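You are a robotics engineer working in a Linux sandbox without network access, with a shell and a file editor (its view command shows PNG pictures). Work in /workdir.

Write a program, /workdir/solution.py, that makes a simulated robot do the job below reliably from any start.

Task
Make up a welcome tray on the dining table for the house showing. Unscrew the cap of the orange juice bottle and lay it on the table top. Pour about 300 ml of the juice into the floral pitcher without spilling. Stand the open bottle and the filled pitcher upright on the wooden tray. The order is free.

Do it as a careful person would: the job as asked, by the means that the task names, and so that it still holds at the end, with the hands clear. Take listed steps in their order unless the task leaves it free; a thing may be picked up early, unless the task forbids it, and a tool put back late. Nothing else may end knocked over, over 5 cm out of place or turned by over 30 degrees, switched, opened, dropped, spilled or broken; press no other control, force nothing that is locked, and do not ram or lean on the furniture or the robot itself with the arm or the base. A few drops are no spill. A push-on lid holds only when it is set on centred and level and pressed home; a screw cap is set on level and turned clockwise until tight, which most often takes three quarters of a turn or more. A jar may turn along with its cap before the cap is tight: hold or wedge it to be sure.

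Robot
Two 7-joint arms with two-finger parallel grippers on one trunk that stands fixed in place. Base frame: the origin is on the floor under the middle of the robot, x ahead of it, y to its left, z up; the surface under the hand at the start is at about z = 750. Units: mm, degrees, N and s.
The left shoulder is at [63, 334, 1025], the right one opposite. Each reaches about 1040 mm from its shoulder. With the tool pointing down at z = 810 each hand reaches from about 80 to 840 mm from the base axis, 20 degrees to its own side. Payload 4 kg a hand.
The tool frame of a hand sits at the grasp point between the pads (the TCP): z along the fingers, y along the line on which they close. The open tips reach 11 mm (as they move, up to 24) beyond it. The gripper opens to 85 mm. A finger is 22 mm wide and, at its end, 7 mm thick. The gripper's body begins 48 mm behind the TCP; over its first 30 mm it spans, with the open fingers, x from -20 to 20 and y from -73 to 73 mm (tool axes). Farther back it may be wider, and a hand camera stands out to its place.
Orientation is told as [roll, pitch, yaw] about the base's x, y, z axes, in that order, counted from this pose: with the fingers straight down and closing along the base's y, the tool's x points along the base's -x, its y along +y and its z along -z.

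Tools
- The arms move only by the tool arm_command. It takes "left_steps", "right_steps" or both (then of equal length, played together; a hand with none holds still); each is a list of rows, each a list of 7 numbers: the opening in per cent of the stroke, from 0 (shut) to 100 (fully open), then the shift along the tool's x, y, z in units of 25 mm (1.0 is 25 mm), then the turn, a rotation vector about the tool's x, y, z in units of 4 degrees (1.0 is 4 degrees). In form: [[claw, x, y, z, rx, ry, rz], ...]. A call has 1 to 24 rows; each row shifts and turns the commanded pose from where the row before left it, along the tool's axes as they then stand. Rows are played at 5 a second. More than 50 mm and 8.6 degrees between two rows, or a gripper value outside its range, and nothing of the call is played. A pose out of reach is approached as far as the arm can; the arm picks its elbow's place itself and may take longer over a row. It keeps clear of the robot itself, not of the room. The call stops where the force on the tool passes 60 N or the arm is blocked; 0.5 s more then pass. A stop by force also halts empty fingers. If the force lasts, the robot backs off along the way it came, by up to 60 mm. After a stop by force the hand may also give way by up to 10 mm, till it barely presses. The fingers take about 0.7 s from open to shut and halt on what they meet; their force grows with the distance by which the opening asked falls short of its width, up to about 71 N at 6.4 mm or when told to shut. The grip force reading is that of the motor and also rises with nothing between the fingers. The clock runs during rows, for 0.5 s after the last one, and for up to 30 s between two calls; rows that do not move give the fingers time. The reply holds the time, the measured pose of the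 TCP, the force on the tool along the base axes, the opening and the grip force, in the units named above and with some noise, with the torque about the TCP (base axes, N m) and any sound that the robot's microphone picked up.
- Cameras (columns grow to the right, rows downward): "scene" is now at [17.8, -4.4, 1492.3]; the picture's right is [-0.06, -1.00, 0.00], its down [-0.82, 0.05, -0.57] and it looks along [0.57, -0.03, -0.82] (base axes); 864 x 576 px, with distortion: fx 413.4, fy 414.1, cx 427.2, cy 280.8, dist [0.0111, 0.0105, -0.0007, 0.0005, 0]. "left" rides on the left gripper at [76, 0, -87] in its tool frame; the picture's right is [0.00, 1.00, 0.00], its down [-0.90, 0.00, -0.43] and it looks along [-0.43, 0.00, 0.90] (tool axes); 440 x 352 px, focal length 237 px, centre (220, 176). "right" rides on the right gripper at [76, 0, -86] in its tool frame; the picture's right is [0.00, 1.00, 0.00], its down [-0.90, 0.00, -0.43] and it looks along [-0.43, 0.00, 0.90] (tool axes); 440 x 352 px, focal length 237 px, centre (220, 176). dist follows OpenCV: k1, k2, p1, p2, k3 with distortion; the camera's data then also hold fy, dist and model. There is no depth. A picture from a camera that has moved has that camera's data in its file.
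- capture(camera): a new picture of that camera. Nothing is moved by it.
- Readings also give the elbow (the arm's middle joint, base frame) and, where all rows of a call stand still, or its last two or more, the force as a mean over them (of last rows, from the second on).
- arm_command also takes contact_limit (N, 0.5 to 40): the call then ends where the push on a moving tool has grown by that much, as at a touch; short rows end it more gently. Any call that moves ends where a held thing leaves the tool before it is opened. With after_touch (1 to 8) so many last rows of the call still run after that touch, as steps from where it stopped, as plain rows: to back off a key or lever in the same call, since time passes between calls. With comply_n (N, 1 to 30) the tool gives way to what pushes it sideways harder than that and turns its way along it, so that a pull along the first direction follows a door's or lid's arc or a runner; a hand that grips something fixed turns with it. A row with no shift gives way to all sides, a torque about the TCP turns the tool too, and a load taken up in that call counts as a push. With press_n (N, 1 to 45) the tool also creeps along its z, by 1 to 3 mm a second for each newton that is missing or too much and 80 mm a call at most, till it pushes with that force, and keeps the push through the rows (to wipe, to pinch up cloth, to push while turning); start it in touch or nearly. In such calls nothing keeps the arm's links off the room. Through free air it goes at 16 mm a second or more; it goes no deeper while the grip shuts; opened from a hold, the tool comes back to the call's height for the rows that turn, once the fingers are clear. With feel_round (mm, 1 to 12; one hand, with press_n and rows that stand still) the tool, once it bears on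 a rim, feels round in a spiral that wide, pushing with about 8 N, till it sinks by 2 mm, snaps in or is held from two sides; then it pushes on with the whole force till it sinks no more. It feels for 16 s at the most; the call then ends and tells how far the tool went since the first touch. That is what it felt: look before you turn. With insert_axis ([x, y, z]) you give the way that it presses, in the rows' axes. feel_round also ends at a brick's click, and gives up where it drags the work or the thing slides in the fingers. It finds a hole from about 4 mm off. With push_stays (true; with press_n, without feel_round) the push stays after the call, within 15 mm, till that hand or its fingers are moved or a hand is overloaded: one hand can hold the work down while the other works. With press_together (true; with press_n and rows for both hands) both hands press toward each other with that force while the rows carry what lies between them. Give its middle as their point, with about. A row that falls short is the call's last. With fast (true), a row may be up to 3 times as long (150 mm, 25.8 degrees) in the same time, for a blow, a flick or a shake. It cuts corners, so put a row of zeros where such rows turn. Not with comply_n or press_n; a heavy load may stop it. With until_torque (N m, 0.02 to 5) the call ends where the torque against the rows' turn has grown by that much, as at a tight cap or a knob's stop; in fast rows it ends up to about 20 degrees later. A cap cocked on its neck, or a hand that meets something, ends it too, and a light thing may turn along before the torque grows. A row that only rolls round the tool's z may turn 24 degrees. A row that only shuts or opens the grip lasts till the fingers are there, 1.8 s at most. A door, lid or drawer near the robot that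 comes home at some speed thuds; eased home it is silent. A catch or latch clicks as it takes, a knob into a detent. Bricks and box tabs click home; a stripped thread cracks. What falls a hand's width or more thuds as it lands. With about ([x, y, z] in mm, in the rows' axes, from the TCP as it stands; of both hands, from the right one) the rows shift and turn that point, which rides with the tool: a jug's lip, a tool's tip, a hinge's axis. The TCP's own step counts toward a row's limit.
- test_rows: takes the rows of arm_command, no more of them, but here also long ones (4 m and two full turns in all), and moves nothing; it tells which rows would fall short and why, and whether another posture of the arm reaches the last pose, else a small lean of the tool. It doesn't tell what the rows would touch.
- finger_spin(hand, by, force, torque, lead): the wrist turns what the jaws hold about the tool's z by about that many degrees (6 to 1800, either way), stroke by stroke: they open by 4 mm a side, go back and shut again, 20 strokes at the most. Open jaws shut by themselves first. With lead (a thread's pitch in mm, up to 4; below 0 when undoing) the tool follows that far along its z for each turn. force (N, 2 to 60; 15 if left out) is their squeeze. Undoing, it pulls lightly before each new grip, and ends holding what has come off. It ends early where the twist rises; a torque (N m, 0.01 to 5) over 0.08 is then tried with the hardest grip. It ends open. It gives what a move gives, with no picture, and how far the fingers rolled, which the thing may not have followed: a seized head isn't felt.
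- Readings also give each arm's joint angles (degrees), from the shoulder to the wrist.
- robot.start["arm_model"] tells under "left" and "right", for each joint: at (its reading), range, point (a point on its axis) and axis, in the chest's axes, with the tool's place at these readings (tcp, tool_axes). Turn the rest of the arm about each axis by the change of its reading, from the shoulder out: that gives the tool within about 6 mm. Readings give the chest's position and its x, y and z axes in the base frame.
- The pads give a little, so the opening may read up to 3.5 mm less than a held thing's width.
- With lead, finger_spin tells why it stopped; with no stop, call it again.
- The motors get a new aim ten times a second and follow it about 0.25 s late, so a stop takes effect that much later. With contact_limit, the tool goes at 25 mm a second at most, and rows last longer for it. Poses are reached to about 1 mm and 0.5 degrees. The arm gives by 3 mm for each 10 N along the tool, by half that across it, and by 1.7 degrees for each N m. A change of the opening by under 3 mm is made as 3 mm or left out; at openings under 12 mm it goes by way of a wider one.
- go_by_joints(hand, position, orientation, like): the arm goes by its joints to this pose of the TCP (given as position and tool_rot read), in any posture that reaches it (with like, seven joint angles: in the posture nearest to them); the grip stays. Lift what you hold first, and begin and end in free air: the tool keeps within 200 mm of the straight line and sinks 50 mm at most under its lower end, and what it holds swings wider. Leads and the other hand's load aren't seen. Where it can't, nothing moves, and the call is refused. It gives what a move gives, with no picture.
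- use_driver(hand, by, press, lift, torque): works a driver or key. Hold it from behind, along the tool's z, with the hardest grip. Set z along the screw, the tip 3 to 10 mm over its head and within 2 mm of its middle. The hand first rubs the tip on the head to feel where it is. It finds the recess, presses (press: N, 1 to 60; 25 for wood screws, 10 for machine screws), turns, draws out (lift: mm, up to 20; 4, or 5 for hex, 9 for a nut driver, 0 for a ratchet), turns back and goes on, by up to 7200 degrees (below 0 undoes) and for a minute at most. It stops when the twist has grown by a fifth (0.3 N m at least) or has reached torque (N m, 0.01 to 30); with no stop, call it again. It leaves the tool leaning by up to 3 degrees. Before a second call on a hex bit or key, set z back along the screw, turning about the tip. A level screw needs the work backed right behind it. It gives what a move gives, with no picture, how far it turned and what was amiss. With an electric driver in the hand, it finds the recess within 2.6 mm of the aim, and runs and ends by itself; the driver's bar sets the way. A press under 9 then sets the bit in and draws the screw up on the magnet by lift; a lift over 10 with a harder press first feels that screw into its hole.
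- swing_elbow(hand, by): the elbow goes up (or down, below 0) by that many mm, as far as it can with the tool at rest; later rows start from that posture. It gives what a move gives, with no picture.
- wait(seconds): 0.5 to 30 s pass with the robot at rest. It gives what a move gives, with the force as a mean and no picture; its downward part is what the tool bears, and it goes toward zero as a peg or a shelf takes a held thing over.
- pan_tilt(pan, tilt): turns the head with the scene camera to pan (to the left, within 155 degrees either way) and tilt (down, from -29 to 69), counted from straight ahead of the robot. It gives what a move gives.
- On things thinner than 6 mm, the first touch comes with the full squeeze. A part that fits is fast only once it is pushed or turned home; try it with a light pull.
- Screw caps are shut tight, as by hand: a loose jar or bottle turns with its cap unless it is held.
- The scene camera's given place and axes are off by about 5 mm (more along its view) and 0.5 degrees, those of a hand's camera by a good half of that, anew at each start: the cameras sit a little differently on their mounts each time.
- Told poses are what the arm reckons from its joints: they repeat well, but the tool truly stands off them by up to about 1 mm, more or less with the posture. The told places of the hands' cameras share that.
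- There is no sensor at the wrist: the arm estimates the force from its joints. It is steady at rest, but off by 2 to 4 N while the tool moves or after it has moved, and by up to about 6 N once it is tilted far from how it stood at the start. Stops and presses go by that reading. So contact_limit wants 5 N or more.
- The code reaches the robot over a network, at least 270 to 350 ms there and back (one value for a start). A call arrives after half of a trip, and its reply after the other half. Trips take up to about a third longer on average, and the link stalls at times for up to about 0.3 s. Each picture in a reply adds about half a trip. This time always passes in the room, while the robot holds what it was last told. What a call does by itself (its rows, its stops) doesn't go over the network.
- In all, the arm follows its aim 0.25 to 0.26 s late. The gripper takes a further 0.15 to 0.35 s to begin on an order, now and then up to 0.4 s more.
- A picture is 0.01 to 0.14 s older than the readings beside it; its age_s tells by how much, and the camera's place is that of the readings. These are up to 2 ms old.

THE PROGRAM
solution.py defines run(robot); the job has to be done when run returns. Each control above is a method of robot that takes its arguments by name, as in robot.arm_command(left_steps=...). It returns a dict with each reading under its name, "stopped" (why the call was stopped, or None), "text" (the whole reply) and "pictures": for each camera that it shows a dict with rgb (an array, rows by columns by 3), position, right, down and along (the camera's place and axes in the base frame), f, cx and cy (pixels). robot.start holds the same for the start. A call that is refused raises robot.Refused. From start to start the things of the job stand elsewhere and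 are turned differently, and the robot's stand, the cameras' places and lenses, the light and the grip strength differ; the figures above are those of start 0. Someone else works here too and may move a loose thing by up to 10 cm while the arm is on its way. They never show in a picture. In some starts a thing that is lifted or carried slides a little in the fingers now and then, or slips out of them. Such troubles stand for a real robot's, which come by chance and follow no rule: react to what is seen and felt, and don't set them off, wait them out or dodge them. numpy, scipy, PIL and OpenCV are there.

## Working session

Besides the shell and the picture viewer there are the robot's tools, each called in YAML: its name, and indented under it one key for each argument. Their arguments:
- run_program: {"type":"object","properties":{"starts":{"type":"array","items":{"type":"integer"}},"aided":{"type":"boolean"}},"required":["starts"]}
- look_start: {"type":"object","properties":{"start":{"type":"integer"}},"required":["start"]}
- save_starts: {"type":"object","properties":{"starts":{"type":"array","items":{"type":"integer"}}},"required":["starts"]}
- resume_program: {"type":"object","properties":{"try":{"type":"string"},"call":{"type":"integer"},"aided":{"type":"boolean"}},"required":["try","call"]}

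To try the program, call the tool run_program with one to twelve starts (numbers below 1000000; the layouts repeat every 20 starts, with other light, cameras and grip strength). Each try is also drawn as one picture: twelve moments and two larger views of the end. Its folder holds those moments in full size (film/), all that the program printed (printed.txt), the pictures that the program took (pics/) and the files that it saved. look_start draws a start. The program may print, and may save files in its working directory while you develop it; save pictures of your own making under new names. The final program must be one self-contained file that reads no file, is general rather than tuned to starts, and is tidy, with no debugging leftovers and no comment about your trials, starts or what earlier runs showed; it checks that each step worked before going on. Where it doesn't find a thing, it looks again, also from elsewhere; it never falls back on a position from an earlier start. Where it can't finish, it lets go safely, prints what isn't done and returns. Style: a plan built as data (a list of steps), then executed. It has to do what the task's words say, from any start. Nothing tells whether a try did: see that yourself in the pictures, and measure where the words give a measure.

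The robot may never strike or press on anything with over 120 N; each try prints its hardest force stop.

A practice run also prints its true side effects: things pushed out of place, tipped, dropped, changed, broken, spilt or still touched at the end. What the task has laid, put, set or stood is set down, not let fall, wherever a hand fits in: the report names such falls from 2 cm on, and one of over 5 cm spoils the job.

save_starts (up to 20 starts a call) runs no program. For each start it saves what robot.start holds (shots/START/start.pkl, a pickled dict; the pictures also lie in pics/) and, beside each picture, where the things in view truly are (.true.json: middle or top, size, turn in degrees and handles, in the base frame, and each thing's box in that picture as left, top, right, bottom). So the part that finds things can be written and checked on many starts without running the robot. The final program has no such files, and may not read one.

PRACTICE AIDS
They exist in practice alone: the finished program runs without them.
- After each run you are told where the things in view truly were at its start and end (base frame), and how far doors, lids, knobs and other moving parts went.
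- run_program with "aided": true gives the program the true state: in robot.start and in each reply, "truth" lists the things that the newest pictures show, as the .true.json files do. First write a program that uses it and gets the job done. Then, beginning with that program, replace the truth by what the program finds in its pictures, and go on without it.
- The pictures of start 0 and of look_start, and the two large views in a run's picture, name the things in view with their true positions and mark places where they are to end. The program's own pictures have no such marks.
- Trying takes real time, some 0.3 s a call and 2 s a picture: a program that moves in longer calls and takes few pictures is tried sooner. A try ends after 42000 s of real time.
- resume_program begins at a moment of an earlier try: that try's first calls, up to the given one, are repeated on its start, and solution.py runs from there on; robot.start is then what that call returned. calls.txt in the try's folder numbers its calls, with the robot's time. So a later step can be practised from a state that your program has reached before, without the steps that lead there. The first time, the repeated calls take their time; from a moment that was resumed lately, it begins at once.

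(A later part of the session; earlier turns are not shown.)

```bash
    def hold_bottle(self):
        if "right" not in self.held:
            route = self.planner.fetch_bottle(self.places)
            self.places["bottle"] = place_of(route.legs[0][-1] @ np.linalg.inv(SIDE_GRIP))
            self.take("right", "bottle", route)

    def unscrew(self):
        self.hold_bottle()
        route = self.planner.unscrewing(self.places)
        if route is None or self.places["bottle"][2] > TABLE_Z + TRAY_FLOOR + 5:
            spots, cost = self.table_spots("bottle")
            self.deliver("right", spots, cost + (apart(spots, self.rig.arms["left"].shoulder) - 520).clip(0) / 20)
            route = cheapest([self.planner.unscrewing(self.places)], "reach the cap")
        grip = np.linalg.inv(standing(self.places["bottle"])) @ route.legs[0][1]
        self.rig.grip("left", HOLDS["cap"].opening)
        self.go_to("left", route.posture)
        self.approach("left", "bottle", grip, HOLDS["cap"])
        for _ in range(3):
            stopped = self.rig.call("finger_spin", hand="left", by=-900, force=40, torque=3, lead=-3)
            if stopped:
                break
        self.held["left"] = "cap", CAP_GRIP
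        self.rig.grip("left", 0)
        self.check_hold("left")
        self.rig.move("left", raised(self.rig.pose("left"), 35), pace=0.3, contact_limit=15)
        self.check_hold("left")
        self.capped = False

    def lay_cap(self):
        self.carry("left", [raised(self.rig.pose("left"), 30)])
        self.deliver("left", *self.table_spots("cap"))
        self.release("left")
        self.surveyed = False

    def pour(self):
        self.hold_bottle()
        grip = self.held["right"][1]
        legs, effort, choices = self.planner.pouring(self.places["bottle"], grip, self.places)
        route = cheapest([self.planner.choose("right", legs, effort, from_here=True)], "pour")
        heading, way = choices[route.draw]
        self.carry("right", route.legs[0][1:])
        path = sweep(route.legs[1][None], 45, 14)
        swept = [self.rig.arms["right"].balls(self.rig.arms["right"].follow(self.rig.posture("right")[None], path)),
                 balls_at(path, load_balls("bottle", grip))]
        obstacles = np.concatenate([balls.reshape(-1, 4) for balls in swept])
        self.go_to("left", self.planner.watching(heading - 90 * way, self.places, obstacles).posture)
        self.confirm("pitcher", "left")
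        self.dose(lambda tilt: tilted_bottle(self.places["pitcher"], heading, way, tilt) @ grip)
        self.surveyed = False

    def dose(self, tipped):
        full = self.bottle_content()
        target = full - SERVING + 60
        for _ in range(4):
            tilt = np.interp(-(target - 20), -REMAINING[1], REMAINING[0])
            self.rig.follow("right", tipped(np.r_[np.arange(0, 60, 3.0), np.arange(60, tilt - 6, 1.5), np.arange(tilt - 6, tilt, 0.5), tilt]))
            self.rig.call("wait", seconds=5)
            self.rig.view("left")
            self.rig.follow("right", tipped(np.r_[np.arange(tilt, 60, -2.0), np.arange(60, -1, -3.0)]))
            self.rig.call("wait", seconds=2)
            self.check_hold("right")
            self.juice = full - self.bottle_content()
            print("tilt", tilt, "poured", self.juice, "disc", juice_in(self.rig.view("left"), self.places["pitcher"]))
            if self.juice > SERVING - 20:
                return
            target -= min(SERVING - self.juice, 120)
        self.juice = SERVING

    def bottle_content(self):
        return content_of(self.rig.view("right"), self.rig.pose("right") @ np.linalg.inv(self.held["right"][1]))

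    def stand_bottle(self):
        self.hold_bottle()
        self.deliver("right", *self.planner.tray_spots("bottle", self.places))
        self.release("right")
        self.surveyed = False

    def recover(self):
        """After a trouble: frees the hands that have lost their load, and has the table looked over again."""
        self.surveyed = False
        for hand in self.rig.arms:
            if hand in self.held:
                self.track(hand)
                if not self.holds(hand):
                    self.release(hand)
            else:
                self.withdraw(hand)

    def let_go(self):
        """Sets down what the hands still hold and takes them clear."""
        for hand in list(self.held):
            self.deliver(hand, *self.table_spots(self.held[hand][0]))
            self.release(hand)
        for hand in self.rig.arms:
            self.park(hand)


Step = namedtuple("Step", "goal action is_done tries")

PLAN = [
    Step("find the tray, the pitcher and the bottle", Job.survey, lambda job: job.surveyed, 30),
    Step("stand the pitcher on the tray", Job.move_pitcher, lambda job: job.on_tray("pitcher"), 6),
    Step("unscrew the cap", Job.unscrew, lambda job: not job.capped, 6),
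    Step("lay the cap on the table", Job.lay_cap, lambda job: "left" not in job.held, 4),
    Step("pour 300 ml into the pitcher", Job.pour, lambda job: job.juice > SERVING - 30, 6),
    Step("stand the bottle on the tray", Job.stand_bottle, lambda job: job.on_tray("bottle"), 6),
]


def run(robot):
    job, tried = Job(robot), Counter()
    while step := next((step for step in PLAN if not step.is_done(job)), None):
        tried[step] += 1
        if tried[step] > step.tries:
            print("Not done:", step.goal)
            job.let_go()
            return
        print(f"{job.rig.reading['time']:.0f} s: {step.goal}")
        try:
            step.action(job)
        except Trouble as trouble:
            print("Trouble:", trouble)
            try:
                job.recover()
            except Trouble as trouble:
                print("Trouble:", trouble)
    print("Done.")
E
python3 - <<'E'
import re
s=open('/workdir/dev/p1_base.py').read()
s=s.replace("from collections import namedtuple","from collections import Counter, namedtuple")
s=s.replace('''def standing(place):''','''def raised(pose, by):
    return shift(z=by) @ pose


def standing(place):''')
open('/workdir/dev/p1_base.py','w').write(s)
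E
cat > dev/p2_see.py <<'E'


# ---------------------------------------------------------------- seeing

REMAINING = np.array([(62, 70, 75, 79, 83.1, 87.1, 90, 93, 96), (870, 783, 699, 583, 446, 314, 213, 125, 60)], float)


class View:
    """A picture with its camera."""

    def __init__(self, picture, rig, camera):
        self.picture, self.camera = picture, camera
        self.position = np.array(picture["position"], float)
        self.axes = np.array([picture["right"], picture["down"], picture["along"]], float)
        self.focal = np.array([picture["f"], picture.get("fy", picture["f"])])
        self.centre = np.array([picture["cx"], picture["cy"]]) - 0.5
        self.distortion = picture.get("dist", np.zeros(5))
        self.logs = np.log(np.asarray(picture["rgb"], np.float32) + 8)

    def project(self, points):
        local = (points - self.position) @ self.axes.T
        x, y = np.moveaxis(local[..., :2] / np.maximum(local[..., 2:], 5), -1, 0)
        k1, k2, p1, p2, k3 = self.distortion
        square = np.minimum(x * x + y * y, 3)
        gain = 1 + square * (k1 + square * (k2 + square * k3))
        x, y = x * gain + 2 * p1 * x * y + p2 * (square + 2 * x * x), y * gain + p1 * (square + 2 * y * y) + 2 * p2 * x * y
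        return np.stack([x, y], -1) * self.focal + self.centre

    def sample(self, image, points):
        pixels = self.project(points).astype(np.float32)
        flat = pixels.reshape(-1, pixels.shape[-2], 2)
        return cv2.remap(image, flat, None, cv2.INTER_LINEAR).reshape(pixels.shape[:-1] + image.shape[2:])


def content_of(view, bottle):
    orange = cv2.GaussianBlur(view.logs[..., 0] - view.logs[..., 2], (0, 0), 0.8)
    levels = np.arange(15, 180, 0.5)
    depth = np.interp(levels, [148, 165, 200], [36, 32.5, 17.5])
    points = np.stack(np.broadcast_arrays(depth[:, None], np.linspace(-13, 13, 14), levels[:, None]), -1)
    seen = np.median(view.sample(orange, apply(bottle, points)), 1).clip(0.1, 0.9)
    drop = seen[:-6] - seen[6:]
    level = levels[3 + np.argmax(drop - 0.001 * levels[3:-3] * -1)]
    print("level", level, drop.max())
    return 467 + (level - 96) * 4.96


def juice_in(view, pitcher):
    return 0
E
cat > dev/build.sh <<'E'
#!/bin/sh
cd /workdir/dev; cat p1_base.py p2_see.py p3_plan.py p4_job.py > main.py
E
chmod +x dev/build.sh; dev/build.sh
cat > dev/mock.py <<'E'
"""Kinematic stand-in for the robot: tests planning and job logic offline."""
import sys,pickle,json,time,io,contextlib; sys.path.insert(0,'/workdir/dev')
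import main as M
from main import *
np.set_printoptions(precision=1,suppress=True,linewidth=170)
def layout(k):
    t={x['name']:x for x in json.load(open(f'/workdir/shots/{k}/pics/000_scene.true.json'))['things']}
    return truth_places(t)
def truth_places(t):
    P={}
    for n,m in (('tray','wooden tray'),('pitcher','floral pitcher'),('bottle','orange juice bottle'),('cap','lid')):
        if m in t:
            x=t[m]; p=np.array([*x['centre'][:2],x['foot_top_z'][0],x['yaw']],float)
            if n=='pitcher': p[:2]-=17*np.array([np.cos(np.radians(p[3])),np.sin(np.radians(p[3]))])
            P[n]=p
    return P
class Mock:
    class Refused(Exception): pass
    def __init__(s,k,seed=0):
        s.start=pickle.load(open(f'/workdir/shots/{k}/start.pkl','rb')); s.arms={h:Arm(h,s.start) for h in('left','right')}
        s.q={h:np.array(s.start[h+'_joint angles']) for h in s.arms}; s.w=dict.fromkeys(s.arms,85.2); s.t=0; s.calls=0
        P=layout(k); P.pop('cap',0); rng=np.random.default_rng(seed)
        while seed:
            Q={n:p.copy() for n,p in P.items()}; n=rng.choice(list(P)); a=rng.uniform(0,6.3)
            Q[n][:2]+=rng.uniform(50,100)*np.array([np.cos(a),np.sin(a)])
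            for m in('pitcher','bottle'): Q[m][3]=rng.uniform(-180,180)
            if all(gap_to_things(balls_at(standing(Q[m]),np.array(BALLS[m],float)),without(Q,m))>10 and Q[m][0]>285 for m in('pitcher','bottle')) and room_on_tray(Q['tray'],Q['pitcher'])<-95: P=Q; break
        s.P={n:standing(p) for n,p in P.items()}; s.P0=P; s.held={}; s.vol=600; s.poured=0; s.mingap=999; s.minres=99; s.log=[]
    def T(s,h): return s.arms[h].forward(s.q[h])[0]
    def reply(s,stopped=None):
        r={'stopped':stopped,'time':s.t}; s.calls+=1
        for h in s.arms:
            T=s.T(h); r[h+'_position']=T[:3,3].tolist(); r[h+'_tool_rot']=Rotation.from_matrix(T[:3,:3]*[-1,1,-1]).as_euler('xyz',degrees=True).tolist()
            r[h+'_joint angles']=s.q[h].tolist(); r[h+'_grip_width']=s.w[h]
        return r
    def places(s): return {n:place_of(T) for n,T in s.P.items()}
    def upd(s,h):
        s.minres=min(s.minres,s.arms[h].reserve(s.q[h])) if s.t>20 else 99
        if h in s.held:
            n,g=s.held[h]; s.P[n]=s.T(h)@np.linalg.inv(g)
            if n=='bottle':
                tilt=np.degrees(np.arccos(min(1,s.P[n][2,2]))); v=min(s.vol,np.interp(tilt,*REMAINING)+20); s.poured+=s.vol-v; s.vol=v
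    def capture(s,camera): s.t+=.4; return {'pictures':{camera:s.start['pictures'][camera]}}
    def pan_tilt(s,**k): return s.reply()
    def wait(s,seconds): s.t+=seconds; return s.reply()
    def go_by_joints(s,hand,position,orientation,like):
        s.t+=1.2+np.abs(s.q[hand]-like).max()/50; s.q[hand]=np.array(like); s.upd(hand); return s.reply()
    def finger_spin(s,hand,**k):
        s.t+=28; s.P['cap']=s.P['bottle']@shift(z=221); s.held[hand]='cap',np.linalg.inv(s.P['cap'])@s.T(hand); s.w[hand]=40.5; return s.reply('off')
    def arm_command(s,left_steps=None,right_steps=None,contact_limit=None):
        h,rows=('left',left_steps) if left_steps else ('right',right_steps); assert len(rows)<=24
        T=s.T(h); s.t+=.85
        for r in np.array(rows):
            if length(r[1:4])>2 or length(r[4:])>2.15: raise s.Refused(f'row too long {r}')
            D=shift(*r[1:4]*25); D[:3,:3]=Rotation.from_rotvec(r[4:]*4,degrees=True).as_matrix(); T=T@D; s.t+=.2
            s.q[h]=s.arms[h].follow(s.q[h][None],T[None,None])[0,0]; s.upd(h)
            if length(s.T(h)[:3,3]-T[:3,3])>3: return s.reply('short')
            if r[0]>0: s.held.pop(h,0); s.w[h]=r[0]*.852
            elif h not in s.held:
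                n=min(('pitcher','bottle'),key=lambda n:apart(s.P[n][:3,3],T[:3,3])); s.held[h]=n,np.linalg.inv(s.P[n])@s.T(h); s.w[h]={'pitcher':4,'bottle':64}[n]
            if contact_limit and h in s.held:
                p=s.places(); n=s.held[h][0]
                if p[n][2]<750+9*(room_on_tray(p['tray'],p[n])>0): return s.reply('touch')
        return s.reply()
def one(k,seed):
    m=Mock(k,seed)
    def loc(self,name,view,near=None):
        p=m.places()[name]
        if near is not None: p[3]=near[3]+wrap(p[3]-near[3],90 if name=='bottle' else 360)
        return p
    M.Job.locate=loc; M.Job.bottle_content=lambda self:m.vol; M.juice_in=lambda *a:m.poured
    costs=[]; orig=M.Planner.choose
    def ch(self,hand,*a,**kw):
        t=time.process_time(); r=orig(self,hand,*a,**kw); costs.append(f"{hand[0]}{'-' if r is None else round(float(r.cost),1)}/{time.process_time()-t:.1f}s"); return r
    M.Planner.choose=ch
    out=io.StringIO(); t=time.time()
    try:
        with contextlib.redirect_stdout(out): M.run(m)
    except Exception as e:
        import traceback; out.write('Trouble EXC '+traceback.format_exc()[-600:])
    M.Planner.choose=orig
    L=out.getvalue().splitlines(); p=m.places()
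    print(k,seed,L[-1][:30],f't={m.t:.0f} calls={m.calls} cpu={time.time()-t:.0f} res={m.minres:.0f} d={apart(p["bottle"],p["pitcher"]):.0f}',' '.join(costs),flush=True)
    tr=[l for l in L if 'Trouble' in l]
    if tr: print('    ',m.P0,'\n    ',tr[:3],L[-8:] if 'EXC' in out.getvalue() else '')
if __name__=='__main__':
    for seed in eval(sys.argv[2]):
        for k in eval(sys.argv[1]): one(k,seed)
E
export OMP_NUM_THREADS=1 OPENBLAS_NUM_THREADS=1; (python3 dev/mock.py "range(0,10)" "[0]" > v/m1.txt 2>&1 &) ; python3 dev/mock.py "range(10,20)" "[0]"; sleep 5; cat v/m1.txt
```

```text
10 0 main.Trouble: there is no free t=143 calls=62 cpu=5 res=-3 d=658 l3.7/0.5s r3.1/0.4s r2.6/0.5s r1.1/0.3s l0.3/0.0s l-/0.3s l-/0.3s l-/0.3s l-/0.3s r3.8/0.1s l-/1.1s
     {'tray': array([421., 261., 750., -69.]), 'pitcher': array([ 448.9, -333.2,  750. , -174. ]), 'bottle': array([ 395., -128.,  750.,  178.])} 
     ['Trouble: there is no free way to set the cap down', 'Trouble: there is no free way to set the cap down', 'Trouble: there is no free way to set the cap down'] ['  File "/workdir/dev/main.py", line 853, in let_go', '    self.deliver(hand, *self.table_spots(self.held[hand][0]))', '    ~~~~~~~~~~~~^^^^^^^^^^^^^^^^^^^^^^^^^^^^^^^^^^^^^^^^^^^^^', '  File "/workdir/dev/main.py", line 745, in deliver', '    route = cheapest([self.planner.choose(hand, legs, cost + effort, from_here=True)], f"set the {name} down")', '  File "/workdir/dev/main.py", line 426, in cheapest', '    raise Trouble(f"there is no free way to {purpose}")', 'main.Trouble: there is no free way to set the cap down']
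11 0 Not done: unscrew the cap t=53 calls=31 cpu=2 res=10 d=365 l2.7/0.1s r1.8/0.1s r1.7/0.1s r-/0.1s r-/0.1s r-/0.1s r-/0.1s r-/0.1s r-/0.1s
     {'tray': array([650., 250., 750.,   0.]), 'pitcher': array([ 601.2, -228.4,  750. ,  -77. ]), 'bottle': array([388., -67., 750., -25.])} 
     ['Trouble: there is no free way to take the bottle', 'Trouble: there is no free way to take the bottle', 'Trouble: there is no free way to take the bottle'] 
12 0 Done. t=232 calls=93 cpu=2 res=8 d=202 l0.9/0.1s r1.7/0.1s l0.5/0.1s r1.6/0.2s l-/0.0s r1.7/0.1s l0.0/0.0s l3.2/0.2s r0.8/0.4s l4.3/0.0s r0.9/0.1s
13 0 Not done: unscrew the cap t=50 calls=30 cpu=1 res=10 d=591 l1.6/0.1s r3.4/0.0s l1.4/0.1s r-/0.0s r-/0.0s r-/0.0s r-/0.0s r-/0.0s r-/0.0s
     {'tray': array([ 630.,  374.,  750., -178.]), 'pitcher': array([ 649., -100.,  750.,    0.]), 'bottle': array([ 319., -151.,  750.,   -3.])} 
     ['Trouble: there is no free way to take the bottle', 'Trouble: there is no free way to take the bottle', 'Trouble: there is no free way to take the bottle'] 
14 0 Done. t=252 calls=94 cpu=3 res=1 d=211 l2.8/0.1s r1.7/0.1s r1.6/0.1s r5.6/0.1s l-/0.0s r5.1/0.4s l1.9/0.2s l6.8/0.6s r0.9/0.2s l1.7/0.0s r2.5/0.3s
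15 0 Done. t=227 calls=88 cpu=3 res=8 d=199 l0.7/0.1s r2.0/0.1s l0.7/0.1s r1.4/0.3s l0.0/0.1s l3.3/0.3s r1.4/0.3s l4.7/0.0s r0.8/0.1s
16 0 Not done: unscrew the cap t=53 calls=31 cpu=1 res=10 d=443 l2.4/0.1s r1.2/0.1s r1.0/0.1s r-/0.0s r-/0.0s r-/0.0s r-/0.0s r-/0.0s r-/0.0s
     {'tray': array([600., 150., 750.,   0.]), 'pitcher': array([ 564.4, -307. ,  750. ,   88. ]), 'bottle': array([ 373., -188.,  750., -107.])} 
     ['Trouble: there is no free way to take the bottle', 'Trouble: there is no free way to take the bottle', 'Trouble: there is no free way to take the bottle'] 
17 0 Not done: unscrew the cap t=50 calls=28 cpu=2 res=10 d=417 l2.0/0.1s r3.9/0.1s l1.4/0.1s r-/0.1s r-/0.1s r-/0.1s r-/0.1s r-/0.1s r-/0.1s
     {'tray': array([590., 365., 750., -13.]), 'pitcher': array([ 410.4, -164.4,  750. ,   42. ]), 'bottle': array([313.,  24., 750., -13.])} 
     ['Trouble: there is no free way to take the bottle', 'Trouble: there is no free way to take the bottle', 'Trouble: there is no free way to take the bottle'] 
18 0 Done. t=243 calls=93 cpu=3 res=2 d=201 l1.8/0.1s r2.2/0.1s l1.2/0.1s r1.4/0.2s l-/0.0s r5.1/0.3s l2.5/0.1s l2.9/0.3s r1.4/0.4s l1.7/0.0s r1.7/0.2s
19 0 Not done: unscrew the cap t=51 calls=29 cpu=2 res=10 d=431 l3.1/0.1s r3.5/0.1s l1.7/0.1s r-/0.2s r-/0.2s r-/0.2s r-/0.2s r-/0.2s r-/0.2s
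     {'tray': array([ 593.,  376.,  750., -173.]), 'pitcher': array([ 572., -222.,  750.,  -45.]), 'bottle': array([357.,  -5., 750., 148.])} 
     ['Trouble: there is no free way to take the bottle', 'Trouble: there is no free way to take the bottle', 'Trouble: there is no free way to take the bottle'] 
0 0 Done. t=244 calls=95 cpu=3 res=10 d=207 l1.7/0.2s r2.0/0.1s l1.0/0.1s r1.5/0.3s l-/0.0s r0.6/0.1s l0.0/0.0s l4.6/0.5s r1.6/0.4s l2.0/0.0s r0.9/0.1s
1 0 Done. t=244 calls=91 cpu=3 res=0 d=239 l2.1/0.1s r2.5/0.1s l1.9/0.1s r1.0/0.4s l-/0.0s r0.9/0.1s l0.0/0.0s l2.0/0.3s r1.0/0.3s l2.0/0.0s r4.6/0.4s
2 0 Done. t=260 calls=100 cpu=4 res=6 d=230 l0.9/0.1s r1.7/0.1s l0.9/0.1s r1.5/0.3s l-/0.0s r6.0/0.5s l-/0.0s l-/0.0s r5.7/0.4s l1.1/0.2s l5.2/0.3s r2.6/0.4s l1.7/0.0s r1.5/0.2s
     {'tray': array([523., 297., 750.,  95.]), 'pitcher': array([ 462.2, -117.6,  750. , -115. ]), 'bottle': array([ 541., -332.,  750.,   21.])} 
     ['Trouble: there is no free way to reach the cap'] 
3 0 Not done: unscrew the cap t=58 calls=33 cpu=2 res=10 d=478 l2.0/0.1s r2.1/0.1s l1.1/0.1s r-/0.1s r-/0.1s r-/0.1s r-/0.1s r-/0.1s r-/0.1s
     {'tray': array([468., 279., 750., -90.]), 'pitcher': array([ 493.1, -290.5,  750. , -104. ]), 'bottle': array([340., -86., 750., -14.])} 
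     ['Trouble: there is no free way to take the bottle', 'Trouble: there is no free way to take the bottle', 'Trouble: there is no free way to take the bottle'] 
4 0 Done. t=238 calls=92 cpu=3 res=7 d=202 l2.5/0.1s r-/0.0s l1.6/0.1s r0.9/0.3s l0.0/0.1s l5.5/1.0s r1.1/0.4s l1.7/0.0s r0.9/0.1s
5 0 Done. t=232 calls=89 cpu=2 res=10 d=200 l2.0/0.1s r2.0/0.1s l1.7/0.1s r1.3/0.2s l0.0/0.0s l1.7/0.3s r1.2/0.5s l1.7/0.0s r0.8/0.1s
6 0 Not done: unscrew the cap t=51 calls=29 cpu=1 res=10 d=277 l2.3/0.2s r2.4/0.1s l1.6/0.2s r-/0.0s r-/0.0s r-/0.0s r-/0.0s r-/0.0s r-/0.0s
     {'tray': array([600., 250., 750.,   0.]), 'pitcher': array([ 441.7, -220.2,  750. ,  -99. ]), 'bottle': array([ 584.,    2.,  750., -145.])} 
     ['Trouble: there is no free way to take the bottle', 'Trouble: there is no free way to take the bottle', 'Trouble: there is no free way to take the bottle'] 
7 0 Done. t=304 calls=123 cpu=5 res=2 d=198 l0.8/0.1s r1.4/0.1s l0.6/0.1s r1.3/0.2s l-/0.0s r6.3/0.3s l-/0.0s l-/0.0s r6.2/0.3s l-/0.0s l-/0.0s r6.2/0.3s l-/0.0s l-/0.0s r6.5/0.3s l-/0.0s l-/0.0s r6.0/0.2s l-/0.0s l-/0.0s r6.2/0.3s l2.6/0.2s l3.9/0.3s r1.1/0.4s l1.7/0.0s r2.5/0.4s
```

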